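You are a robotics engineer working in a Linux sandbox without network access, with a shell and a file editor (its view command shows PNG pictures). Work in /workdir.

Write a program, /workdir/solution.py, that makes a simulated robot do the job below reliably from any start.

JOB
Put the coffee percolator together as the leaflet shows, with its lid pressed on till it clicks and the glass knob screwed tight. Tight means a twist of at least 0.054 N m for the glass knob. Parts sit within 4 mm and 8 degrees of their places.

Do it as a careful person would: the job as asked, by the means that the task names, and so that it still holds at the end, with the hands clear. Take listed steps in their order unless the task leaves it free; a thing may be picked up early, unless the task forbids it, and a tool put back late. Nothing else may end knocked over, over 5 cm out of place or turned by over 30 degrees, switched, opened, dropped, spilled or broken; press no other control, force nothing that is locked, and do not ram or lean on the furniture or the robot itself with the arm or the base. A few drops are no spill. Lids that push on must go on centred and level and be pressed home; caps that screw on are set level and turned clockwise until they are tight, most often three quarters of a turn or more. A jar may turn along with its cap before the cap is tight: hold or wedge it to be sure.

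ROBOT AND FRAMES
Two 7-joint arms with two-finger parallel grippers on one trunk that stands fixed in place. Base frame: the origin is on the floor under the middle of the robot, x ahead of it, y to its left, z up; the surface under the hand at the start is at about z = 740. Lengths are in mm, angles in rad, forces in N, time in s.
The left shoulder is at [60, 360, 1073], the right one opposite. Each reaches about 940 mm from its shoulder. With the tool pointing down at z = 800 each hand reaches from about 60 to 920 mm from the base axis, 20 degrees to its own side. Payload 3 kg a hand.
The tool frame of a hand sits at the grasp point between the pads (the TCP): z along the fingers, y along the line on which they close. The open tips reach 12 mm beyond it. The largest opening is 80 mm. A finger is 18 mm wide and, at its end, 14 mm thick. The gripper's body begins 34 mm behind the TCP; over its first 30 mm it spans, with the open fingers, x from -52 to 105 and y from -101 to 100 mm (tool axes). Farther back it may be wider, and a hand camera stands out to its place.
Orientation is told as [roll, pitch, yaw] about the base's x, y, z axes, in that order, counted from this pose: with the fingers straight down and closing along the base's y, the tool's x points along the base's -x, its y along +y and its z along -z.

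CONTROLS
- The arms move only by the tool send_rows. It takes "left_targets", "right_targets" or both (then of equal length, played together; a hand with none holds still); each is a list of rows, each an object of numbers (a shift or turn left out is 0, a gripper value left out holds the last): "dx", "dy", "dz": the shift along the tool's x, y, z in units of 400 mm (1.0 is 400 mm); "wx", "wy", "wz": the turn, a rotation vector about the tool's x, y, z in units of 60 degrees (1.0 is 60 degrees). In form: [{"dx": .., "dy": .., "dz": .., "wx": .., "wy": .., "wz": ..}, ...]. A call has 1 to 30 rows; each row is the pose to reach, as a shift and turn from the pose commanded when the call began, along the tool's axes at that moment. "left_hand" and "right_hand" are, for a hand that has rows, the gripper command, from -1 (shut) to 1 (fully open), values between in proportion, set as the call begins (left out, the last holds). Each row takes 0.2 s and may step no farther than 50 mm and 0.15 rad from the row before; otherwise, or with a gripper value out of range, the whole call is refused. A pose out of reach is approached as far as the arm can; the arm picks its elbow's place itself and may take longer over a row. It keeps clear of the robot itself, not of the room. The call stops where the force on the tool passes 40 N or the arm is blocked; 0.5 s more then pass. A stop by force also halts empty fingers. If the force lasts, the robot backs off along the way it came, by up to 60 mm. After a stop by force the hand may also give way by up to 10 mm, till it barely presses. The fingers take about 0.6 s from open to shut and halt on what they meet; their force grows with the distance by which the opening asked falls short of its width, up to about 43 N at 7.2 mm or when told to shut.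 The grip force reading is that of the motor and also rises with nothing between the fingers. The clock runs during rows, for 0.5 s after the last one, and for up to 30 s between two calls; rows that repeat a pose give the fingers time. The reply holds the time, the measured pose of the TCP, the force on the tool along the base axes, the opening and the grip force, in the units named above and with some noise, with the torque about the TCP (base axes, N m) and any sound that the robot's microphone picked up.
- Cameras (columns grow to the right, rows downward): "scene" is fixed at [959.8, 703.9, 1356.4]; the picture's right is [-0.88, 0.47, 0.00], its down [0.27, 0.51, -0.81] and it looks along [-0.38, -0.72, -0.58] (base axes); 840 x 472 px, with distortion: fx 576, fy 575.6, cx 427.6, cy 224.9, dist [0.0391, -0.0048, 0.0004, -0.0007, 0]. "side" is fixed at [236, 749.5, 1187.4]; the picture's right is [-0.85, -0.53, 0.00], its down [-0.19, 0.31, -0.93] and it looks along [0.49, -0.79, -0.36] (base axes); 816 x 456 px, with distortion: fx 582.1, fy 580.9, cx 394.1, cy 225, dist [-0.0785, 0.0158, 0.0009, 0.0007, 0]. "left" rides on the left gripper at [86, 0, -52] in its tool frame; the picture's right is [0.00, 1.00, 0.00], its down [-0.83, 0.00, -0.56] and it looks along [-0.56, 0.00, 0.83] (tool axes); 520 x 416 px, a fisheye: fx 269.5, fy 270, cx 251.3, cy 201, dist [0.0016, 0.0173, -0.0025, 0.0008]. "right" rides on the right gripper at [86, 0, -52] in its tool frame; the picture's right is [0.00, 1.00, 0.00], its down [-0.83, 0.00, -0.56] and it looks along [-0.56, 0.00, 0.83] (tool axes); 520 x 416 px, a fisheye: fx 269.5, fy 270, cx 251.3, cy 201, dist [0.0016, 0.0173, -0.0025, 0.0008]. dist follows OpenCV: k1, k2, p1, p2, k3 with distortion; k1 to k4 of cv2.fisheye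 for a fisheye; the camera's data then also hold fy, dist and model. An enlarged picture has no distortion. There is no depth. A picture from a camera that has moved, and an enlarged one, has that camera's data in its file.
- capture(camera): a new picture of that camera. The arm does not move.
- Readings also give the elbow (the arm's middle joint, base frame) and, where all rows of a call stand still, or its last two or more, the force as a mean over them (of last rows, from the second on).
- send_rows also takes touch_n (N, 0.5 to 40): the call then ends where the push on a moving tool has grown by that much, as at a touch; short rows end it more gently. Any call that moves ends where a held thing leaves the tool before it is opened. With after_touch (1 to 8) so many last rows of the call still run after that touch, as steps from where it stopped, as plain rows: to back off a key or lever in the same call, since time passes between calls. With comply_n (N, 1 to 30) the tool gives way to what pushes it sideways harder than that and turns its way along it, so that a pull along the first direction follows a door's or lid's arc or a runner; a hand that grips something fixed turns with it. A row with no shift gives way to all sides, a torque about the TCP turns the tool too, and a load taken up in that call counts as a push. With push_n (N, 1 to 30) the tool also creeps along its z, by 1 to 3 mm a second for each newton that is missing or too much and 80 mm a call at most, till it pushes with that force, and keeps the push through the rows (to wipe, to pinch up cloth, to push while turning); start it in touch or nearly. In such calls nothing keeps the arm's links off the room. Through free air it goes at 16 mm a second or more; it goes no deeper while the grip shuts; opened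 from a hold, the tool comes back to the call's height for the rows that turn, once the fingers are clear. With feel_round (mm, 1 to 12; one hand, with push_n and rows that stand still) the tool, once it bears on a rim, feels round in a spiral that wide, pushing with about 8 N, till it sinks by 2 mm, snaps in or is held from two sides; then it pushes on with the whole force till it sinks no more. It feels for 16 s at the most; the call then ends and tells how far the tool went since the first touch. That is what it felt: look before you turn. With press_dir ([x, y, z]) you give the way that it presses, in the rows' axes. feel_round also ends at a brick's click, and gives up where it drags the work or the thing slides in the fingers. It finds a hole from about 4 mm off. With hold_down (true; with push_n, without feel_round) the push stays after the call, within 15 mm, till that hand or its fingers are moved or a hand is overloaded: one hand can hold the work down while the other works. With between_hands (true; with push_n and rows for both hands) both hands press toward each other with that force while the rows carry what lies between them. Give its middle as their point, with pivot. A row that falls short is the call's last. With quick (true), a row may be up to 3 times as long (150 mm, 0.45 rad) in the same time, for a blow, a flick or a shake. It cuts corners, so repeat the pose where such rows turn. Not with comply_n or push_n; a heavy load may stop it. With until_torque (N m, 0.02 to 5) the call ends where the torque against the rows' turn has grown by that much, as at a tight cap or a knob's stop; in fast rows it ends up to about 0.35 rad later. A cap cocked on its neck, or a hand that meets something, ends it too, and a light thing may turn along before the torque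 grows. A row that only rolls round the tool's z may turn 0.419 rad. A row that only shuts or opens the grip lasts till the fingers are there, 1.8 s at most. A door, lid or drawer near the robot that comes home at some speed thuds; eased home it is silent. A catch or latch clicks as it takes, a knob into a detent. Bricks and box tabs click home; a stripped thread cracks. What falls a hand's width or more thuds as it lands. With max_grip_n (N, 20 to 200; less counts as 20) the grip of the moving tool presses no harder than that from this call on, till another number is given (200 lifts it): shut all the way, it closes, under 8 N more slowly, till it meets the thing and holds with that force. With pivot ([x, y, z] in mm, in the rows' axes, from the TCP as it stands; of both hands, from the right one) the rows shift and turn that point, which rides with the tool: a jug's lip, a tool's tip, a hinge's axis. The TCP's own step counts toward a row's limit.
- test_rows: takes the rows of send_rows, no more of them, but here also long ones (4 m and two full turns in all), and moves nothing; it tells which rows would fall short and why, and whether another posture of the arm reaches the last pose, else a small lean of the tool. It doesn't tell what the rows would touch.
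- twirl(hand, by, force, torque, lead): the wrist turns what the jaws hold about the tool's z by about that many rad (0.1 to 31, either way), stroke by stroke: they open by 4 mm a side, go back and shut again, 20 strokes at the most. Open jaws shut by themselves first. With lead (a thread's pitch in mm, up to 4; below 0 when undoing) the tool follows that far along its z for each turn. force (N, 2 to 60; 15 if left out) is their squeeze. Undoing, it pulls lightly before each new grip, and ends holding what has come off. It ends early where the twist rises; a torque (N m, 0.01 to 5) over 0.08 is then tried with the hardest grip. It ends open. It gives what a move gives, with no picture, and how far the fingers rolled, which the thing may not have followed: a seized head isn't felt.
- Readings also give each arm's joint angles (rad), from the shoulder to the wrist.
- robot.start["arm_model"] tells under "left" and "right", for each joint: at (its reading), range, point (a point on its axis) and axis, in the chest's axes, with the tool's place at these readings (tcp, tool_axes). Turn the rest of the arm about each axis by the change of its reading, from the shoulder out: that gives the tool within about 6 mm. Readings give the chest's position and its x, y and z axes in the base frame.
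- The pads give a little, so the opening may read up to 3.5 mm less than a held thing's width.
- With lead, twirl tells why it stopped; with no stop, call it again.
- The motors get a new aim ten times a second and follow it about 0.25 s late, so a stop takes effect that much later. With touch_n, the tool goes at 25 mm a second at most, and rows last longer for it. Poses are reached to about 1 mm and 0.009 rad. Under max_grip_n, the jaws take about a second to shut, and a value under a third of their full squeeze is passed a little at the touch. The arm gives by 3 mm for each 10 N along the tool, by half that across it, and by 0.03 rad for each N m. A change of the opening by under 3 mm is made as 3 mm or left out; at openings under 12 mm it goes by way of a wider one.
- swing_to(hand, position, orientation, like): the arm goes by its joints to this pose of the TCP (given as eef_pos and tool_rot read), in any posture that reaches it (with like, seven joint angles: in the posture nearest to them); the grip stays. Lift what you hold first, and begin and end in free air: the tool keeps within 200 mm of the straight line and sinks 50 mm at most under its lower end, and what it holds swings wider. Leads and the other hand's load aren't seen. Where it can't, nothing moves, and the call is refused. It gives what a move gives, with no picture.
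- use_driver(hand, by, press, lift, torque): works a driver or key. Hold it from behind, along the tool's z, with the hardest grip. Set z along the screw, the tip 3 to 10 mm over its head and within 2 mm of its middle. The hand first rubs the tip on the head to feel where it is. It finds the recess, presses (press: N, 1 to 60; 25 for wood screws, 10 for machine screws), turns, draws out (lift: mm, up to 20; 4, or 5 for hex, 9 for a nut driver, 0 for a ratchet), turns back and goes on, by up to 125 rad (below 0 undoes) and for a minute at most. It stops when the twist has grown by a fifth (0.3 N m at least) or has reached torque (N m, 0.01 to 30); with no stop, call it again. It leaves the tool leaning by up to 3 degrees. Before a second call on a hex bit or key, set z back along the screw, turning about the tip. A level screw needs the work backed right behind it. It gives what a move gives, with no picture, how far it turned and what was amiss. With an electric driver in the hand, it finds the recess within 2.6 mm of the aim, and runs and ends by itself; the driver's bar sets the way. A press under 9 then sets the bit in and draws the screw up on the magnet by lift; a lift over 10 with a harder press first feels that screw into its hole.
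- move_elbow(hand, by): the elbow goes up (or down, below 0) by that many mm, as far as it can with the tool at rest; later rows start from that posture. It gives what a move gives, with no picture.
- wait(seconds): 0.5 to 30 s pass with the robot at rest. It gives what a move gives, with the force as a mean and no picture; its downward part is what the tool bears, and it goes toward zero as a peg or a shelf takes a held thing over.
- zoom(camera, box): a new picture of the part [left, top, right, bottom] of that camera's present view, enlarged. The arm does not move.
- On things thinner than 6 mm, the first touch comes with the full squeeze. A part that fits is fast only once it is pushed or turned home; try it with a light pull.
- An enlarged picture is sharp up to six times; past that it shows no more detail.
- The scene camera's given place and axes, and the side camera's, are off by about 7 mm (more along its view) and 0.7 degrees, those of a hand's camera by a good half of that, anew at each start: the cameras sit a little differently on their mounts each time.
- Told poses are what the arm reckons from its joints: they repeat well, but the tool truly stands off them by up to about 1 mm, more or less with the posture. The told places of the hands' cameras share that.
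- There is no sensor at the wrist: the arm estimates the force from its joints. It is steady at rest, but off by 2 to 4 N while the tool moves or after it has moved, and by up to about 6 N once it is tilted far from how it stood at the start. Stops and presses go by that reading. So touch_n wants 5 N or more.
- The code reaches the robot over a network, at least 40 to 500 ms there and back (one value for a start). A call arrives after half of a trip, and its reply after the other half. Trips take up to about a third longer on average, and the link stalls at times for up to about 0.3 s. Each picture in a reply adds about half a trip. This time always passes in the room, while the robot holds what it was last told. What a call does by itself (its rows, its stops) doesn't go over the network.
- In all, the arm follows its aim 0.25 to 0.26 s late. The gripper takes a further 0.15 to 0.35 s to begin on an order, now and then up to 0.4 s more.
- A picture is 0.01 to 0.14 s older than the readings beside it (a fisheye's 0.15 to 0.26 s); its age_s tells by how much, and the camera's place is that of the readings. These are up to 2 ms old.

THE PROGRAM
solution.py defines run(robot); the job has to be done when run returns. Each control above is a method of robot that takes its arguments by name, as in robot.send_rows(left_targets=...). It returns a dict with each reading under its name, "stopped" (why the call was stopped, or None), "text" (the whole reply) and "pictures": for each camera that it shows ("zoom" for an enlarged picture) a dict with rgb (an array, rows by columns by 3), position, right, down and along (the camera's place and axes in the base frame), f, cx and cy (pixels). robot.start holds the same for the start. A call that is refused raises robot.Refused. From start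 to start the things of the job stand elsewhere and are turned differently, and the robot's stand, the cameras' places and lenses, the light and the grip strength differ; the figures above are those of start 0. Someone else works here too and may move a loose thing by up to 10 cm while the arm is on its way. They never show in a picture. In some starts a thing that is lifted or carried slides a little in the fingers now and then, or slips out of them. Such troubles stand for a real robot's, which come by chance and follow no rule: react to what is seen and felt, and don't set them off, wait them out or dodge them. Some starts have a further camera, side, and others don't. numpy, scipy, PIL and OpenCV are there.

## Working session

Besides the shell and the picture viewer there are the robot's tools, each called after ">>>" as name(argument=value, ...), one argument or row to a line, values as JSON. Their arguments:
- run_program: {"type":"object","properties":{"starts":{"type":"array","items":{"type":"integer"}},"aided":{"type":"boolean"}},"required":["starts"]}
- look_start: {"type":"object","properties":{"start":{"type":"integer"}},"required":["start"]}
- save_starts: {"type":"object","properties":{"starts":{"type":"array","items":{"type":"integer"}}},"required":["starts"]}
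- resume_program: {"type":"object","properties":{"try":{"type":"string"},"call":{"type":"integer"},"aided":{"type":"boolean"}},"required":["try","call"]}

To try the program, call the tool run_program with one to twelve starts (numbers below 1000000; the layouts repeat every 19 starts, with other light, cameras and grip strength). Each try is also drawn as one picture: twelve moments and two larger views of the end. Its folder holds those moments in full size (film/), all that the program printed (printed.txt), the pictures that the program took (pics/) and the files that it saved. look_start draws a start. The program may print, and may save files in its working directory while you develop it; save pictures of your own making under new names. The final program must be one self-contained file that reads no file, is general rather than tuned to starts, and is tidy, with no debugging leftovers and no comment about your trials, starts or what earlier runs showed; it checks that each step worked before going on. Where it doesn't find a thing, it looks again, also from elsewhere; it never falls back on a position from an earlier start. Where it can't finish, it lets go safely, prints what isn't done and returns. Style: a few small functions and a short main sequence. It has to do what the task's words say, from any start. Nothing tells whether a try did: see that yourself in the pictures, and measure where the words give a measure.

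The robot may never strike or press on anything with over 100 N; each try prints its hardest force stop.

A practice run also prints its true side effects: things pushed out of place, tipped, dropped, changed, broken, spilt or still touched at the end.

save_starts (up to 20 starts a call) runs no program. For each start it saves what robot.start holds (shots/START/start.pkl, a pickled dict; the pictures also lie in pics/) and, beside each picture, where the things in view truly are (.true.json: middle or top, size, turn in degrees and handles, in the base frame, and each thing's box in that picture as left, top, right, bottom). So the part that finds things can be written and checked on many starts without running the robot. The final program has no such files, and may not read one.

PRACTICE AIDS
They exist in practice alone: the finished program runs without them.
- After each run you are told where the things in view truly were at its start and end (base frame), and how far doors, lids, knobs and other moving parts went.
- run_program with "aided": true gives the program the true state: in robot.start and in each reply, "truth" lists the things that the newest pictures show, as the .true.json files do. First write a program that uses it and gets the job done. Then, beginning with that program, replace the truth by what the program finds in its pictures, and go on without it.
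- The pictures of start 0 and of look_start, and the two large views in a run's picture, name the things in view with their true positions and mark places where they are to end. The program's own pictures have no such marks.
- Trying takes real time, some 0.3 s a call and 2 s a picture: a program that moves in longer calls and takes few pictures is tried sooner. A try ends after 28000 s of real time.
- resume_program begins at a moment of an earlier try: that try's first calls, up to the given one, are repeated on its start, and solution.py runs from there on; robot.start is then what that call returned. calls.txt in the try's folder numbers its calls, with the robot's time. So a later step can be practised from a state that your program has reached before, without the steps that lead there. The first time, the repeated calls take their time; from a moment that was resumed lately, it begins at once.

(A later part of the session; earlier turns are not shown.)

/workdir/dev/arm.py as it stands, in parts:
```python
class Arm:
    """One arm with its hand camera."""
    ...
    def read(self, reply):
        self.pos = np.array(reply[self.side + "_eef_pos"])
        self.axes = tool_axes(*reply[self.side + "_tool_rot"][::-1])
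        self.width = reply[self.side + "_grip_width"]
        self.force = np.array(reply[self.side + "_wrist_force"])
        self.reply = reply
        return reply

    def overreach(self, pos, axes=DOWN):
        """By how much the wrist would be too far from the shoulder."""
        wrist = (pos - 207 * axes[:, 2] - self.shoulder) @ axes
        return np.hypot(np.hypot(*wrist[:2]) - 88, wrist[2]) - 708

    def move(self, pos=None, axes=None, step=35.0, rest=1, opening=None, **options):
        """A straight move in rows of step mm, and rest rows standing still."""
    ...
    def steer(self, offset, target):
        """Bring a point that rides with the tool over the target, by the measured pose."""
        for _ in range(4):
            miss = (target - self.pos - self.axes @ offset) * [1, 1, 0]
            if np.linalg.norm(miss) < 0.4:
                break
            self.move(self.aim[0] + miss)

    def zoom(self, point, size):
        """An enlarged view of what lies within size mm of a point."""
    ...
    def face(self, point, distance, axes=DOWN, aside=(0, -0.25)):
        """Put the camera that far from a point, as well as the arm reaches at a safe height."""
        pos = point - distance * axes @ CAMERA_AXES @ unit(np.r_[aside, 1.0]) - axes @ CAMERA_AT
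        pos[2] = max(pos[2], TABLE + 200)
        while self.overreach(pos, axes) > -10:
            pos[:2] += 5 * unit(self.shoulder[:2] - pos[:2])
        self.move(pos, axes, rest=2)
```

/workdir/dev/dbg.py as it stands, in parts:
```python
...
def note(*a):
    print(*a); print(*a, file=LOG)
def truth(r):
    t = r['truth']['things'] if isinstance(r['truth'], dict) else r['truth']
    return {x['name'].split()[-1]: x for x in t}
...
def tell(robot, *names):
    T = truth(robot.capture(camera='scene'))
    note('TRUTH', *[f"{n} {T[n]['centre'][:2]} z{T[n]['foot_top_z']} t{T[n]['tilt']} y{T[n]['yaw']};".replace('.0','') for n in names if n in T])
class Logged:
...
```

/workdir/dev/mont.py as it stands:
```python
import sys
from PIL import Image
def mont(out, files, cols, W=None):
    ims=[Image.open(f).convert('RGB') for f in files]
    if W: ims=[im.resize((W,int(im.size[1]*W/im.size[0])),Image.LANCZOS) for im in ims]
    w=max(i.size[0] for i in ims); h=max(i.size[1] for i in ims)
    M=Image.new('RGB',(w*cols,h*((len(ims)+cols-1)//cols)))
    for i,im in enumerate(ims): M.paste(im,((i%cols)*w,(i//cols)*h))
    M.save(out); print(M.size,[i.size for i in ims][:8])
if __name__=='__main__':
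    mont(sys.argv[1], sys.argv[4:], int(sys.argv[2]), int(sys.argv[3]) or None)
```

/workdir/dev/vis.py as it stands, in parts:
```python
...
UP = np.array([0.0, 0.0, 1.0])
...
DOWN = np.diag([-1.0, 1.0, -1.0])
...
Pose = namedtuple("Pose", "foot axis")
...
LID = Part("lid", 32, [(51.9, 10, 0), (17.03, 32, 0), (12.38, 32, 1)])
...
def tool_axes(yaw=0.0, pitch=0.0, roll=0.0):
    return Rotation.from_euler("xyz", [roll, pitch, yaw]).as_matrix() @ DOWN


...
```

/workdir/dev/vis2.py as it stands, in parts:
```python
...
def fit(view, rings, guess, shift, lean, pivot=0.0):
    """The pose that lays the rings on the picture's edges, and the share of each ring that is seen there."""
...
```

```bash
cd /workdir; cat > dev/m2.py <<'EOF'

def arms(robot):
    L, R = Arm(robot, 'left'), Arm(robot, 'right')
    R.mount = np.array([-1.8,-0.5,7.6, .28,.61,.15]); L.mount = np.array([4.0,-2.5,2.5,-.4,.07,.05])
    return L, R

def run(robot):
    robot = Logged(robot, 0)
    robot.start.update({k: v for k, v in robot.wait(seconds=0.5).items() if k != 'pictures'})
    L, R = arms(robot); arm = R
    view = arm.zoom(np.array([640, 114, 885.]), 72)
    lid, share = fit(view, LID.rings, Pose(np.array([640, 114, 867.]), UP), (8, 8, 2), 0.02)
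    note('lid', lid.foot, lid.axis, share)
    foot = np.array([630.6, -259.4, 744]); grip = 25
    arm.move(np.r_[foot[:2], 960], DOWN, opening=50)
    arm.face(foot + 17 * UP, 200); arm.zoom(foot + 17 * UP, 30)
    arm.move(foot + (grip + 40) * UP, rest=2); arm.zoom(foot + 17 * UP, 30)
    arm.move(foot + grip * UP, step=8, touch_n=8)
    arm.zoom(foot + 17 * UP, 30)
    arm.move(opening=0, rest=5)
    arm.zoom(foot + 17 * UP, 30)
    arm.move(np.r_[arm.aim[0][:2], 940], step=25)
    if arm.width < 10: return
    arm.move(np.r_[lid.foot[:2], 940], step=25, rest=2)
    arm.zoom(arm.pos - 10 * UP, 30)
    arm.steer(np.zeros(3), lid.foot)
    tell(robot, 'pot', 'lid', 'knob')
    arm.move(arm.aim[0] - 30 * UP, step=4, touch_n=6)
    tell(robot, 'pot', 'lid', 'knob')
    for k in range(8):
        arm.read(robot.twirl(hand=arm.side, by=2, force=20, torque=0.07, lead=2))
        tell(robot, 'pot', 'lid', 'knob')
EOF
cat dev/vis.py dev/vis2.py dev/arm.py dev/dbg.py dev/m2.py > solution.py
```

```text
(no output)
```

>>> resume_program(
  try="010_start0",
  call=128,
  aided=true,
)

```text
start 0: the program ran to its end; ended at 373 s after 33 calls; force stops 0; side effects: none; picture: runs/011_start0/film.png
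truly, at the start (base frame, mm): percolator pot middle [632.0, 116.0, 807.0], turned 159.0 degrees; pump stem middle [636.0, 326.0, 810.0], turned -91.0 degrees; coffee basket middle [760.0, 324.0, 767.0], turned -91.0 degrees; spreader plate middle [630.0, -162.0, 751.0], turned -95.0 degrees; percolator lid middle [756.0, -207.0, 760.0], turned -95.0 degrees; glass knob middle [630.0, -259.0, 761.0], turned -95.0 degrees; lid tray middle [695.0, -202.0, 745.0], turned -95.0 degrees; percolator leaflet middle [968.0, 3.0, 873.0], turned -95.0 degrees; pump tray middle [698.0, 325.0, 745.0], turned -91.0 degrees
truly, at the end (base frame, mm): percolator pot middle [645.0, 107.0, 807.0], turned -10.0 degrees; pump stem middle [638.0, 109.0, 810.0], turned 100.0 degrees; coffee basket middle [637.0, 109.0, 829.0], turned 99.0 degrees; spreader plate middle [637.0, 110.0, 859.0], turned 97.0 degrees; percolator lid middle [638.0, 109.0, 883.0], turned 101.0 degrees; glass knob middle [638.0, 109.0, 908.0], turned 94.0 degrees; pump tray middle [698.0, 325.0, 745.0], turned -91.0 degrees; percolator leaflet middle [968.0, 3.0, 873.0], turned -95.0 degrees; lid tray middle [695.0, -202.0, 745.0], turned -95.0 degrees
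lid [640.82 113.59 867.14] [-0.  0.  1.] [0.98 0.87 1.  ]
TRUTH pot [633, 117] z[740, 875] t0 y159; lid [640, 114] z[867, 899] t0 y-90; knob [640, 113] z[914, 948] t0 y-98;
TRUTH pot [633, 117] z[740, 875] t0 y159; lid [640, 114] z[867, 899] t0 y-90; knob [640, 114] z[895, 929] t0 y-98;
TRUTH pot [635, 114] z[740, 875] t0 y155; lid [641, 111] z[867, 899] t0 y-94; knob [641, 111] z[894, 928] t0 y148;
TRUTH pot [634, 113] z[740, 875] t0 y152; lid [640, 109] z[867, 899] t0 y-96; knob [640, 109] z[893, 927] t0 y34;
TRUTH pot [634, 112] z[740, 875] t0 y151; lid [640, 109] z[867, 899] t0 y-97; knob [640, 109] z[892, 926] t0 y-77;
TRUTH pot [637, 117] z[740, 875] t0 y95; lid [637, 110] z[867, 899] t0 y-154; knob [637, 110] z[891, 925] t0 y-152;
TRUTH pot [637, 117] z[740, 875] t0 y98; lid [638, 110] z[867, 899] t0 y-151; knob [638, 110] z[891, 925] t0 y-154;
TRUTH pot [636, 117] z[740, 875] t0 y101; lid [638, 110] z[867, 899] t0 y-148; knob [638, 110] z[891, 925] t0 y-155;
TRUTH pot [637, 117] z[740, 875] t0 y100; lid [638, 110] z[867, 899] t0 y-149; knob [638, 110] z[891, 925] t0 y-156;
TRUTH pot [645, 107] z[740, 875] t0 y-10; lid [638, 109] z[867, 899] t0 y101; knob [638, 109] z[891, 925] t0 y94;
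```

```bash
cd /workdir; ls runs; cut -c1-420 runs/011_start0/calls.log | grep -v capture
```

```text
002_start0
003_start2
003_start4
004_start2
004_start4
005_start0
006_start0
007_start0
007_start5
008_start0
009_start0
010_start0
011_start0
#1 wait {'seconds': 0.5} | t173.9 [419.0, 429.8, 1049.6] [0.0, 0.0, 0.0] F[-0.4, 1.5, 0.2] T[-0.21, 0.21, 0.04] w30.4 g0.0 | t173.9 [656.1, 113.6, 1010.9] [0.002, 0.002, 0.0] F[1.4, 0.6, -0.2] T[-0.07, 0.26, -0.19] w49.8 g0.0  
#2 zoom {'camera': 'right', 'box': [154, 43, 348, 237]}
lid [640.82 113.59 867.14] [-0.  0.  1.] [0.98 0.87 1.  ]
#3 send_rows {'right_targets': 12, 'right_hand': 0.25} | t177.3 [629.6, -259.8, 960.9] [0.002, 0.0, 0.0] F[1.5, 0.7, 0.2] T[-0.3, 0.21, -0.01] w49.8 g0.1  
#4 send_rows {'right_targets': 3} | t178.5 [646.8, -259.2, 940.9] [0.0, 0.0, 0.0] F[0.7, 0.3, -0.3] T[-0.16, 0.27, -0.15] w49.8 g0.1  
#5 zoom {'camera': 'right', 'box': [207, 74, 295, 162]}
#6 send_rows {'right_targets': 6} | t180.5 [630.3, -259.9, 809.9] [-0.004, -0.003, 0.0] F[1.3, -1.4, -1.2] T[0.01, 0.33, -0.19] w49.8 g0.1  
#7 zoom {'camera': 'right', 'box': [192, 170, 312, 290]}
#8 send_rows {'touch_n': 8, 'right_targets': 6} | t183.1 [630.8, -260.0, 769.6] [-0.004, -0.003, 0.0] F[-0.1, -0.2, -0.3] T[-0.18, -0.02, 0.03] w49.8 g0.1  
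#9 zoom {'camera': 'right', 'box': [177, 222, 327, 372]}
#10 send_rows {'right_targets': 6, 'right_hand': -1.0} | t185.4 [630.8, -260.1, 769.7] [-0.004, -0.003, 0.0] F[-0.1, -0.3, -0.3] T[-0.19, -0.03, 0.02] w28.6 g42.9  
#11 zoom {'camera': 'right', 'box': [178, 222, 328, 371]}
#12 send_rows {'right_targets': 8} | t187.8 [629.8, -259.4, 941.0] [-0.004, -0.003, 0.0] F[2.1, 0.8, -0.6] T[-0.02, 0.36, -0.13] w28.6 g43.0  
#13 send_rows {'right_targets': 17} | t191.8 [640.6, 113.6, 939.9] [-0.004, -0.003, 0.0] F[-0.4, -0.2, -1.5] T[-0.1, -0.08, -0.02] w28.6 g42.6  
#14 zoom {'camera': 'right', 'box': [177, 220, 325, 368]}
TRUTH pot [633, 117] z[740, 875] t0 y159; lid [640, 114] z[867, 899] t0 y-90; knob [640, 113] z[914, 948] t0 y-98;
#16 send_rows {'touch_n': 6, 'right_targets': 9} | t194.2 [640.6, 114.3, 920.9] [-0.005, -0.003, 0.0] F[3.2, 0.2, -0.8] T[-0.17, 0.25, 0.11] w28.4 g42.6 stopped in row 8 (right hand): the force on the tool changed by as much as was asked; the commanded pose now lies on the row's line, as far along as the tool got 
TRUTH pot [633, 117] z[740, 875] t0 y159; lid [640, 114] z[867, 899] t0 y-90; knob [640, 114] z[895, 929] t0 y-98;
#18 twirl {'hand': 'right', 'by': 2, 'force': 20, 'torque': 0.07, 'lead': 2} | t209.8 [640.3, 112.1, 920.0] [0.0, -0.009, -0.941] F[1.6, -0.7, -0.6] T[0.07, 0.18, 0.0] w44.2 g0.0  ['fingers rolled: 2.007', 'strokes: 2']['fingers rolled', 'strokes']
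TRUTH pot [635, 114] z[740, 875] t0 y155; lid [641, 111] z[867, 899] t0 y-94; knob [641, 111] z[894, 928] t0 y148;
#20 twirl {'hand': 'right', 'by': 2, 'force': 20, 'torque': 0.07, 'lead': 2} | t232.5 [639.3, 110.6, 918.6] [-0.002, -0.012, -0.834] F[0.8, 0.3, -0.4] T[-0.12, 0.15, -0.05] w42.7 g0.1  ['fingers rolled: 2.007', 'strokes: 2']['fingers rolled', 'strokes']
TRUTH pot [634, 113] z[740, 875] t0 y152; lid [640, 109] z[867, 899] t0 y-96; knob [640, 109] z[893, 927] t0 y34;
#22 twirl {'hand': 'right', 'by': 2, 'force': 20, 'torque': 0.07, 'lead': 2} | t256.5 [639.5, 109.8, 917.9] [-0.002, -0.014, -0.733] F[1.9, -0.7, -2.2] T[0.15, 0.39, 0.03] w44.7 g0.1  ['fingers rolled: 2.007', 'strokes: 2']['fingers rolled', 'strokes']
TRUTH pot [634, 112] z[740, 875] t0 y151; lid [640, 109] z[867, 899] t0 y-97; knob [640, 109] z[892, 926] t0 y-77;
#24 twirl {'hand': 'right', 'by': 2, 'force': 20, 'torque': 0.07, 'lead': 2} | t297.1 [639.2, 110.4, 917.2] [-0.01, -0.009, 0.096] F[0.3, 1.8, -0.6] T[-0.28, 0.29, 0.01] w44.1 g0.1 the twist at the wrist rose to the torque asked for ['fingers rolled: 1.239', 'strokes: 4']['fingers rolled', 'strokes']
TRUTH pot [637, 117] z[740, 875] t0 y95; lid [637, 110] z[867, 899] t0 y-154; knob [637, 110] z[891, 925] t0 y-152;
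#26 twirl {'hand': 'right', 'by': 2, 'force': 20, 'torque': 0.07, 'lead': 2} | t310.1 [639.2, 110.2, 917.2] [-0.009, -0.009, 0.08] F[1.4, 1.0, -0.6] T[-0.05, 0.23, -0.07] w42.1 g0.0 the twist at the wrist rose to the torque asked for ['fingers rolled: 0.017', 'strokes: 2']['fingers rolled', 'strokes']
TRUTH pot [637, 117] z[740, 875] t0 y98; lid [638, 110] z[867, 899] t0 y-151; knob [638, 110] z[891, 925] t0 y-154;
#28 twirl {'hand': 'right', 'by': 2, 'force': 20, 'torque': 0.07, 'lead': 2} | t323.5 [639.4, 110.0, 917.1] [-0.009, -0.01, 0.07] F[0.4, 0.1, -1.0] T[0.08, 0.07, -0.14] w42.1 g0.1 the twist at the wrist rose to the torque asked for ['fingers rolled: 0.0', 'strokes: 2']['fingers rolled', 'strokes']
TRUTH pot [636, 117] z[740, 875] t0 y101; lid [638, 110] z[867, 899] t0 y-148; knob [638, 110] z[891, 925] t0 y-155;
#30 twirl {'hand': 'right', 'by': 2, 'force': 20, 'torque': 0.07, 'lead': 2} | t336.6 [639.4, 109.7, 917.0] [-0.007, -0.012, 0.058] F[1.7, 0.4, -0.7] T[-0.19, 0.14, -0.05] w42.1 g0.1 the twist at the wrist rose to the torque asked for ['fingers rolled: 0.035', 'strokes: 2']['fingers rolled', 'strokes']
TRUTH pot [637, 117] z[740, 875] t0 y100; lid [638, 110] z[867, 899] t0 y-149; knob [638, 110] z[891, 925] t0 y-156;
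#32 twirl {'hand': 'right', 'by': 2, 'force': 20, 'torque': 0.07, 'lead': 2} | t372.5 [638.3, 109.0, 916.7] [-0.005, -0.018, -0.829] F[0.6, 1.5, 0.0] T[-0.32, 0.17, -0.08] w42.8 g0.1 the twist at the wrist rose to the torque asked for ['fingers rolled: 1.78', 'strokes: 4']['fingers rolled', 'strokes']
TRUTH pot [645, 107] z[740, 875] t0 y-10; lid [638, 109] z[867, 899] t0 y101; knob [638, 109] z[891, 925] t0 y94;
```

```bash
cd /workdir; tail -3 runs/011_start0/calls.txt; sed -n '128,152p' runs/011_start0/calls.txt; cat > dev/m3.py <<'EOF'

def arms(robot):
    L, R = Arm(robot, 'left'), Arm(robot, 'right')
    R.mount = np.array([-1.8,-0.5,7.6, .28,.61,.15]); L.mount = np.array([4.0,-2.5,2.5,-.4,.07,.05])
    return L, R
def roll(arm, a, **kw):
    n = kw.pop('n', 2)
    rows = [dict(wz=np.degrees(a) / 60 * min(1, (i + 1) / n)) for i in range(n + kw.pop('rest', 0))]
    return arm.read(arm.robot.send_rows(right_targets=rows, **kw))
def run(robot):
    robot = Logged(robot, 0)
    robot.start.update({k: v for k, v in robot.wait(seconds=0.5).items() if k != 'pictures'})
    L, R = arms(robot); arm = R
    r = robot.capture(camera='scene'); print(truth(r)['knob'], r['truth'].keys() if isinstance(r['truth'], dict) else '')
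    arm.move(opening=0, rest=5)
    arm.move(rest=6, push_n=15)
    tell(robot, 'pot', 'lid', 'knob')
    for k in range(16):
        r = roll(arm, np.radians(4), push_n=15, rest=2)
        T = truth(robot.capture(camera='scene'))
        note(k, 'yaw', round(np.degrees(r['right_tool_rot'][2]), 1), 'Tz', r['right_wrist_torque'][2], 'F', arm.force, 'w', arm.width, [T[n]['yaw'] for n in ('pot', 'lid', 'knob')], r.get('heard'), r['stopped'])
EOF
cat dev/vis.py dev/vis2.py dev/arm.py dev/dbg.py dev/m3.py > solution.py
```

```text
159 336.7 s capture
160 372.5 s twirl
161 372.6 s capture
128 172.7 s zoom
129 173.9 s wait
130 174.0 s zoom
131 177.3 s send_rows
132 178.5 s send_rows
133 178.6 s zoom
134 180.5 s send_rows
135 180.6 s zoom
136 183.1 s send_rows
137 183.2 s zoom
138 185.4 s send_rows
139 185.6 s zoom
140 187.8 s send_rows
141 191.8 s send_rows
142 191.9 s zoom
143 192.1 s capture
144 194.2 s send_rows
145 194.4 s capture
146 209.8 s twirl
147 209.9 s capture
148 232.5 s twirl
149 232.6 s capture
150 256.5 s twirl
151 256.6 s capture
152 297.1 s twirl
```

>>> resume_program(
  try="011_start0",
  call=151,
  aided=true,
)

```text
start 0: the program ran to its end; ended at 288 s after 37 calls; force stops 0; side effects: perc knob is still touched; picture: runs/012_start0/film.png
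truly, at the start (base frame, mm): percolator pot middle [632.0, 116.0, 807.0], turned 159.0 degrees; pump stem middle [636.0, 326.0, 810.0], turned -91.0 degrees; coffee basket middle [760.0, 324.0, 767.0], turned -91.0 degrees; spreader plate middle [630.0, -162.0, 751.0], turned -95.0 degrees; percolator lid middle [756.0, -207.0, 760.0], turned -95.0 degrees; glass knob middle [630.0, -259.0, 761.0], turned -95.0 degrees; lid tray middle [695.0, -202.0, 745.0], turned -95.0 degrees; percolator leaflet middle [968.0, 3.0, 873.0], turned -95.0 degrees; pump tray middle [698.0, 325.0, 745.0], turned -91.0 degrees
truly, at the end (base frame, mm): percolator pot middle [639.0, 119.0, 807.0], turned 117.0 degrees; spreader plate middle [641.0, 113.0, 859.0], turned -134.0 degrees; percolator lid middle [642.0, 112.0, 883.0], turned -136.0 degrees; glass knob middle [642.0, 112.0, 908.0], turned -141.0 degrees; pump tray middle [698.0, 325.0, 745.0], turned -91.0 degrees; percolator leaflet middle [968.0, 3.0, 873.0], turned -95.0 degrees; lid tray middle [695.0, -202.0, 745.0], turned -95.0 degrees
{'name': 'glass knob', 'centre': [640.0, 113.0, 908.0], 'size': [30.0, 30.0, 34.0], 'yaw': -79.0, 'tilt': 0, 'foot_top_z': [891.0, 925.0]} 
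TRUTH pot [634, 115] z[740, 875] t0 y158; lid [641, 113] z[867, 899] t0 y-91; knob [641, 113] z[891, 925] t0 y-79;
0 yaw -46.0 Tz 0.14 F [-2.8 -3.1 14.9] w 28.4 [158.0, -91.0, -83.0] None None
1 yaw -49.8 Tz 0.16 F [-3.2 -2.9 15.4] w 28.4 [158.0, -91.0, -87.0] None None
2 yaw -54.1 Tz 0.2 F [-2.7 -2.7 14.1] w 28.4 [158.0, -91.0, -91.0] None None
3 yaw -58.1 Tz 0.06 F [-3.6 -3.3 15.6] w 28.4 [158.0, -91.0, -95.0] None None
4 yaw -61.8 Tz 0.02 F [-1.4 -2.  14.7] w 28.4 [155.0, -94.0, -99.0] None None
5 yaw -65.6 Tz -0.09 F [-0.6  0.9 16. ] w 28.4 [152.0, -97.0, -102.0] None None
6 yaw -69.7 Tz 0.12 F [ 1.8  0.  15.1] w 28.4 [148.0, -101.0, -107.0] None None
7 yaw -73.8 Tz 0.07 F [ 2.2  0.4 15.9] w 28.4 [145.0, -105.0, -111.0] None None
8 yaw -77.8 Tz -0.06 F [ 0.7  2.  14.7] w 28.4 [142.0, -109.0, -114.0] None None
9 yaw -81.7 Tz 0.11 F [-1.9 -2.1 16.4] w 28.4 [138.0, -113.0, -118.0] None None
10 yaw -85.9 Tz 0.17 F [ 0.7 -0.2 14.2] w 28.4 [135.0, -117.0, -122.0] None None
11 yaw -90.0 Tz 0.08 F [ 0.5 -0.4 16.7] w 28.4 [131.0, -121.0, -126.0] None None
12 yaw -93.7 Tz 0.02 F [-1.2 -1.4 14.3] w 28.3 [128.0, -124.0, -130.0] None None
13 yaw -97.9 Tz 0.13 F [-1.1 -0.3 15.4] w 28.3 [124.0, -129.0, -134.0] None None
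14 yaw -101.7 Tz 0.1 F [ 2.3  2.9 13.5] w 28.1 [121.0, -132.0, -137.0] None None
15 yaw -105.8 Tz 0.19 F [ 1.3 -1.2 13.8] w 28.1 [118.0, -136.0, -141.0] None None
```

```bash
cd /workdir; ls runs | tail -3; cut -c1-300 runs/012_start0/calls.log | grep send_rows | head -12
```

```text
010_start0
011_start0
012_start0
#3 send_rows {'right_targets': 6, 'right_hand': -1.0} | t260.8 [640.6, 112.6, 918.0] [-0.002, 0.004, -0.731] F[2.0, -0.4, -0.8] T[-0.03, 0.36, -0.05] w28.4 g43.0  
#4 send_rows {'push_n': 15, 'right_targets': 7} | t262.8 [640.6, 112.6, 917.9] [-0.002, 0.004, -0.731] F[-3.0, -4.7, 15.0] T[-0.17, 0.53, -0.05] w28.4 g42.6  
#6 send_rows {'right_targets': 4, 'push_n': 15} | t264.4 [640.7, 112.7, 917.9] [0.0, 0.004, -0.803] F[-2.8, -3.1, 14.9] T[-0.15, 0.42, 0.14] w28.4 g43.0  
#8 send_rows {'right_targets': 4, 'push_n': 15} | t265.9 [640.7, 112.7, 917.8] [0.0, 0.003, -0.869] F[-3.2, -2.9, 15.4] T[-0.32, 0.27, 0.16] w28.4 g42.8  
#10 send_rows {'right_targets': 4, 'push_n': 15} | t267.5 [640.7, 112.7, 917.8] [0.0, 0.002, -0.944] F[-2.7, -2.7, 14.1] T[-0.16, 0.4, 0.2] w28.4 g42.9  
#12 send_rows {'right_targets': 4, 'push_n': 15} | t269.1 [640.7, 112.8, 917.7] [0.0, 0.002, -1.014] F[-3.6, -3.3, 15.6] T[-0.14, 0.38, 0.06] w28.4 g43.0  
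#14 send_rows {'right_targets': 4, 'push_n': 15} | t270.6 [641.3, 113.7, 917.7] [0.004, 0.002, -1.078] F[-1.4, -2.0, 14.7] T[-0.16, 0.32, 0.02] w28.4 g42.6  
#16 send_rows {'right_targets': 4, 'push_n': 15} | t272.2 [642.3, 114.0, 917.8] [0.003, 0.005, -1.145] F[-0.6, 0.9, 16.0] T[-0.12, 0.22, -0.09] w28.4 g42.1  
#18 send_rows {'right_targets': 4, 'push_n': 15} | t273.8 [642.4, 113.9, 917.7] [0.003, 0.005, -1.216] F[1.8, 0.0, 15.1] T[0.03, 0.22, 0.12] w28.4 g42.8  
#20 send_rows {'right_targets': 4, 'push_n': 15} | t275.6 [642.2, 114.0, 917.7] [0.005, 0.005, -1.288] F[2.2, 0.4, 15.9] T[-0.14, 0.35, 0.07] w28.4 g42.9  
#22 send_rows {'right_targets': 4, 'push_n': 15} | t277.2 [642.5, 113.7, 917.7] [0.003, 0.006, -1.358] F[0.7, 2.0, 14.7] T[-0.26, 0.06, -0.06] w28.4 g42.7  
#24 send_rows {'right_targets': 4, 'push_n': 15} | t278.7 [642.5, 113.3, 917.6] [0.003, 0.008, -1.426] F[-1.9, -2.1, 16.4] T[-0.22, 0.15, 0.11] w28.4 g42.9  
```

View /workdir/runs/012_start0/film.png

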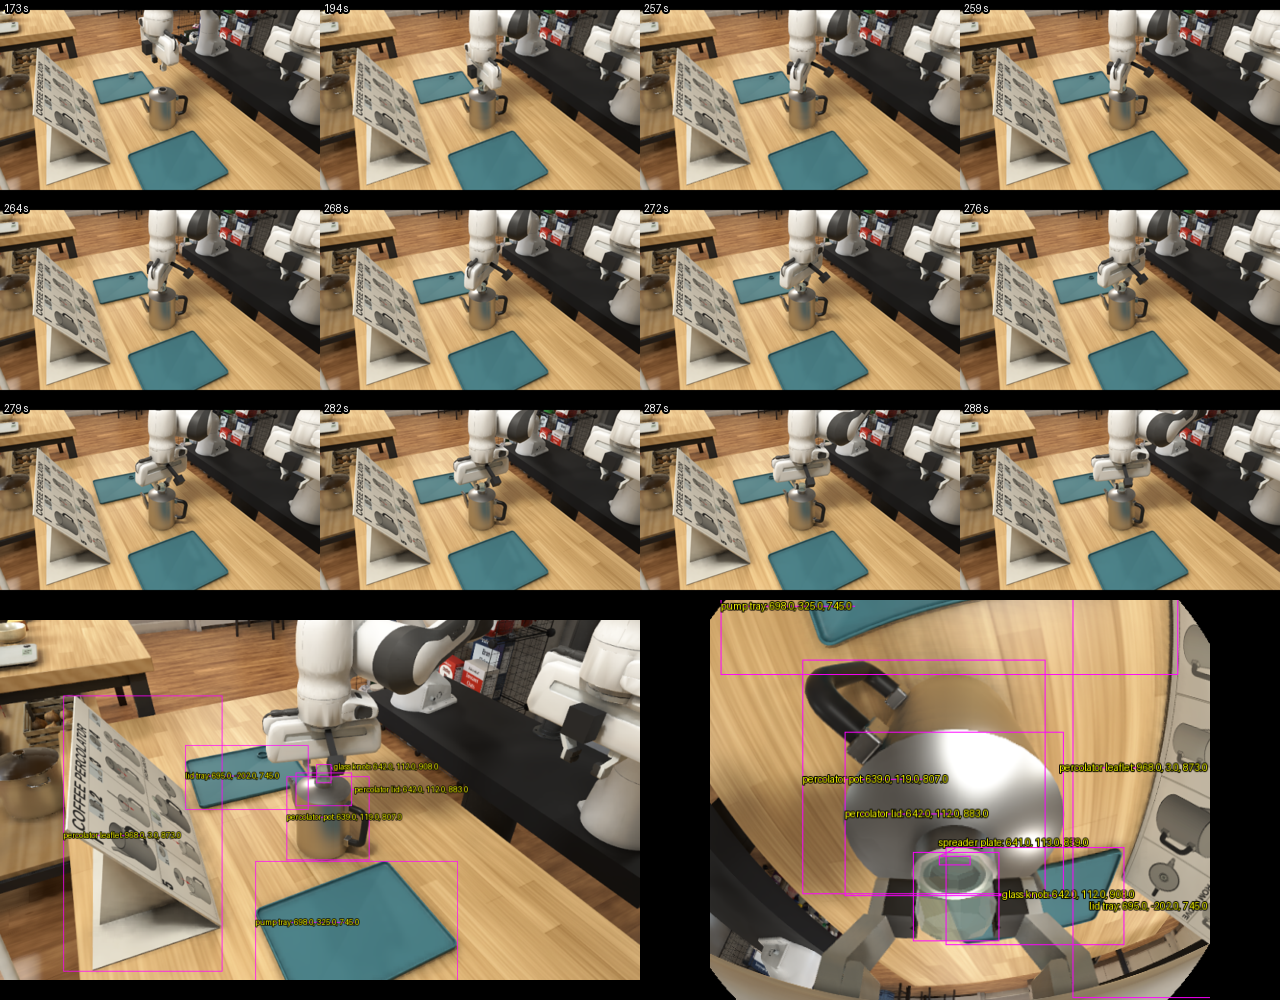

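```bash
cd /workdir; cat > dev/m3.py <<'EOF'

def arms(robot):
    L, R = Arm(robot, 'left'), Arm(robot, 'right')
    R.mount = np.array([-1.8,-0.5,7.6, .28,.61,.15]); L.mount = np.array([4.0,-2.5,2.5,-.4,.07,.05])
    return L, R
def roll(arm, a, **kw):
    n = kw.pop('n', 2)
    rows = [dict(wz=np.degrees(a) / 60 * min(1, (i + 1) / n)) for i in range(n + kw.pop('rest', 0))]
    r = arm.read(arm.robot.send_rows(right_targets=rows, **kw))
    arm.aim = arm.pos, arm.axes
    T = truth(arm.robot.capture(camera='scene'))
    y = [T[n]['yaw'] for n in ('pot', 'lid', 'knob')]
    note(kw, 'yaw', round(np.degrees(r['right_tool_rot'][2]), 1), 'Tz', r['right_wrist_torque'][2], 'z', arm.pos[2], 'w', arm.width, y, 'rel', (y[2] - y[1] + 180) % 360 - 180, r.get('heard'), (r['stopped'] or '')[:60])
    return r
def run(robot):
    robot = Logged(robot, 0)
    robot.start.update({k: v for k, v in robot.wait(seconds=0.5).items() if k != 'pictures'})
    L, R = arms(robot); arm = R
    roll(arm, -np.pi / 2, n=10)
    arm.move(opening=0, rest=5)
    arm.move(rest=6, push_n=20)
    for t in (0.02, 0.03, 0.04, 0.05, 0.05):
        roll(arm, np.radians(22), n=16, push_n=20, until_torque=t)
    for t in (0.04, 0.06, 0.08, 0.1, 0.15, 0.2, 0.3):
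        arm.move(opening=42, rest=4); roll(arm, 0); arm.move(opening=0, rest=5)
        arm.move(rest=6, push_n=25)
        roll(arm, np.radians(30), n=30, push_n=25, until_torque=t)
    arm.move(opening=42, rest=4); roll(arm, 0)
EOF
cat dev/vis.py dev/vis2.py dev/arm.py dev/dbg.py dev/m3.py > solution.py
```

```text
(no output)
```

>>> resume_program(
  try="011_start0",
  call=149,
  aided=true,
)

```text
start 0: the program ran to its end; ended at 338 s after 67 calls; force stops 0; side effects: none; picture: runs/013_start0/film.png
truly, at the start (base frame, mm): percolator pot middle [632.0, 116.0, 807.0], turned 159.0 degrees; pump stem middle [636.0, 326.0, 810.0], turned -91.0 degrees; coffee basket middle [760.0, 324.0, 767.0], turned -91.0 degrees; spreader plate middle [630.0, -162.0, 751.0], turned -95.0 degrees; percolator lid middle [756.0, -207.0, 760.0], turned -95.0 degrees; glass knob middle [630.0, -259.0, 761.0], turned -95.0 degrees; lid tray middle [695.0, -202.0, 745.0], turned -95.0 degrees; percolator leaflet middle [968.0, 3.0, 873.0], turned -95.0 degrees; pump tray middle [698.0, 325.0, 745.0], turned -91.0 degrees
truly, at the end (base frame, mm): percolator pot middle [641.0, 124.0, 807.0], turned 144.0 degrees; spreader plate middle [646.0, 120.0, 859.0], turned -109.0 degrees; percolator lid middle [647.0, 120.0, 883.0], turned -105.0 degrees; glass knob middle [647.0, 120.0, 908.0], turned -113.0 degrees; pump tray middle [698.0, 325.0, 745.0], turned -91.0 degrees; percolator leaflet middle [968.0, 3.0, 873.0], turned -95.0 degrees; lid tray middle [695.0, -202.0, 745.0], turned -95.0 degrees
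rel 135.0 None 
{'push_n': 20, 'until_torque': 0.02} yaw 31.2 Tz -0.15 z 919.5 w 28.4 [149.0, -100.0, 23.0] rel 123.0 None stopped in row 9 (right hand): the torque grew by the amount
{'push_n': 20, 'until_torque': 0.03} yaw 17.9 Tz -0.15 z 919.1 w 28.4 [148.0, -101.0, 9.0] rel 110.0 None stopped in row 12 (right hand): the torque grew by the amoun
{'push_n': 20, 'until_torque': 0.04} yaw 15.5 Tz -0.01 z 919.0 w 28.3 [148.0, -100.0, 7.0] rel 107.0 None stopped in row 4 (right hand): the torque grew by the amount
{'push_n': 20, 'until_torque': 0.05} yaw 12.6 Tz -0.14 z 918.8 w 28.3 [149.0, -100.0, 4.0] rel 104.0 None stopped in row 4 (right hand): the torque grew by the amount
{'push_n': 20, 'until_torque': 0.05} yaw 4.0 Tz -0.08 z 918.7 w 28.3 [147.0, -102.0, -5.0] rel 97.0 None stopped in row 8 (right hand): the torque grew by the amount
{} yaw 4.0 Tz -0.05 z 918.9 w 42.3 [147.0, -102.0, -5.0] rel 97.0 None 
{'push_n': 25, 'until_torque': 0.04} yaw -8.3 Tz -0.01 z 918.7 w 28.1 [147.0, -102.0, -18.0] rel 84.0 None stopped in row 14 (right hand): the torque grew by the amoun
{} yaw -8.3 Tz 0.08 z 917.5 w 42.1 [147.0, -102.0, -18.0] rel 84.0 None 
{'push_n': 25, 'until_torque': 0.06} yaw -38.4 Tz -0.21 z 916.8 w 28.3 [146.0, -103.0, -49.0] rel 54.0 None 
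{} yaw -38.4 Tz -0.2 z 916.2 w 42.3 [146.0, -103.0, -49.0] rel 54.0 None 
{'push_n': 25, 'until_torque': 0.08} yaw -40.1 Tz -0.06 z 916.2 w 28.3 [146.0, -103.0, -51.0] rel 52.0 None stopped in row 3 (right hand): the torque grew by the amount
{} yaw -40.1 Tz -0.08 z 915.0 w 42.3 [146.0, -103.0, -51.0] rel 52.0 None 
{'push_n': 25, 'until_torque': 0.1} yaw -43.7 Tz -0.13 z 915.2 w 28.3 [146.0, -102.0, -55.0] rel 47.0 None stopped in row 6 (right hand): the torque grew by the amount
{} yaw -43.7 Tz -0.19 z 915.1 w 42.3 [146.0, -102.0, -55.0] rel 47.0 None 
{'push_n': 25, 'until_torque': 0.15} yaw -55.1 Tz 0.05 z 914.9 w 28.3 [146.0, -102.0, -67.0] rel 35.0 None stopped in row 13 (right hand): the torque grew by the amoun
{} yaw -55.1 Tz 0.06 z 914.9 w 42.3 [146.0, -102.0, -67.0] rel 35.0 None 
{'push_n': 25, 'until_torque': 0.2} yaw -85.0 Tz 0.05 z 914.6 w 28.1 [146.0, -102.0, -98.0] rel 4.0 None 
{} yaw -84.9 Tz -0.05 z 914.6 w 42.1 [146.0, -102.0, -98.0] rel 4.0 None 
{'push_n': 25, 'until_torque': 0.3} yaw -99.4 Tz 0.03 z 914.1 w 28.1 [144.0, -105.0, -113.0] rel -8.0 None stopped in row 17 (right hand): the torque grew by the amoun
{} yaw -99.4 Tz -0.02 z 914.1 w 42.1 [144.0, -105.0, -113.0] rel -8.0 None
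```

```bash
cd /workdir; ls runs/011_start0/pics | grep zoom.png; python3 dev/mont.py dev/a.png 3 520 $(ls runs/011_start0/pics/*zoom.png | tail -6)
```

```text
154_zoom.png
156_zoom.png
160_zoom.png
162_zoom.png
164_zoom.png
166_zoom.png
170_zoom.png
(1560, 1040) [(520, 520), (520, 520), (520, 520), (520, 520), (520, 520), (520, 520)]
```

View /workdir/dev/a.png

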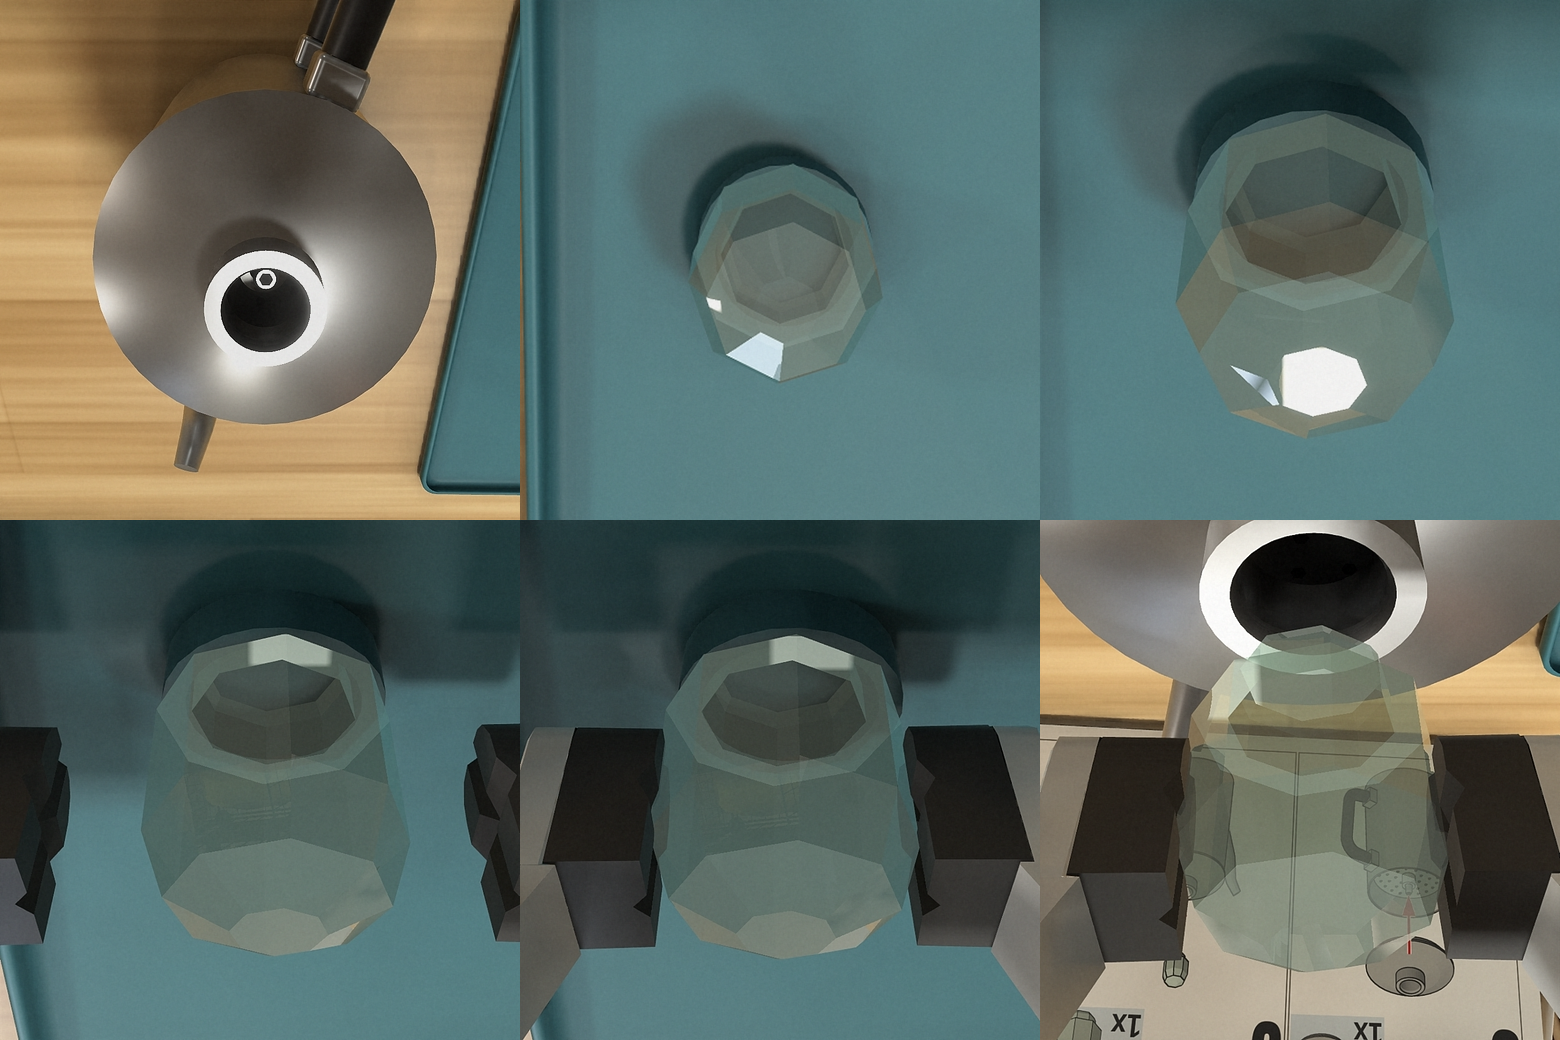

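```bash
cd /workdir; cat > dev/m4.py <<'EOF'

def run(robot):
    robot = Logged(robot, 0)
    L, R = Arm(robot, 'left'), Arm(robot, 'right')
    known = truth(robot.start)
    rng = np.random.default_rng(int(known['pot']['centre'][0]))
    R.move([420,-430,1050], DOWN)
    out = []
    for arm, name, grip, op in ((L, 'basket', 43, 35), (L, 'stem', 121, 30), (R, 'knob', 25, 50), (R, 'plate', 16.5, 35), (R, 'lid', 34, 55)):
        if name == 'knob': L.move([420, 430, 1050], DOWN)
        for k in range(4):
            if name not in known: known.update(truth(robot.capture(camera=arm.side)))
            t = known[name]
            foot = np.r_[t['centre'][:2], t['foot_top_z'][0]]
            if t['tilt'] > 10 or arm.overreach(foot + grip * UP) > 0 or foot[2] < 735: break
            if np.linalg.norm(foot[:2] - known['pot']['centre'][:2]) < 170 and name != 'stem': break
            arm.move(np.r_[foot[:2], 950], DOWN, opening=op)
            arm.move(foot + (grip + 20) * UP)
            arm.move(foot + grip * UP, step=8, touch_n=8)
            arm.move(opening=0, rest=5)
            if arm.width < 3: note('missed', name); arm.move(np.r_[foot[:2], 950]); break
            h = rng.uniform(90, 150)
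            r = arm.move(foot + (grip + h) * UP, step=25)
            if r['stopped']: note('SLIP', name, r['stopped'][:80])
            else: arm.move(arm.aim[0] + [0, 0, 30], step=8, opening=arm.width + 7)
            arm.move(np.r_[foot[:2] - [30, 0], 1050], rest=10)
            known.update(truth(robot.capture(camera='scene'))); known.update(truth(robot.capture(camera=arm.side)))
            t = known[name]
            note('DROP', name, round(h), 'moved', (np.array(t['centre'][:2]) - foot[:2]), 'c', t['centre'], 'tilt', t['tilt'], 'yaw', t['yaw'], t['foot_top_z'], r.get('heard') or '')
            if t['tilt'] > 10 and t['centre'][2] > 700:
                c = np.array(t['centre'])
                for yaw in (0, 1.1, -1.1):
                    arm.face(c, 220, tool_axes(yaw)); out.append((name, t, arm.zoom(c, 32 if name == 'knob' else 95).picture))
                arm.move(np.r_[arm.pos[:2], 1000], DOWN)
    _pickle.dump(out, open('fallen.pkl', 'wb'))
EOF
cat dev/vis.py dev/vis2.py dev/arm.py dev/dbg.py dev/m4.py > solution.py
```

```text
(no output)
```

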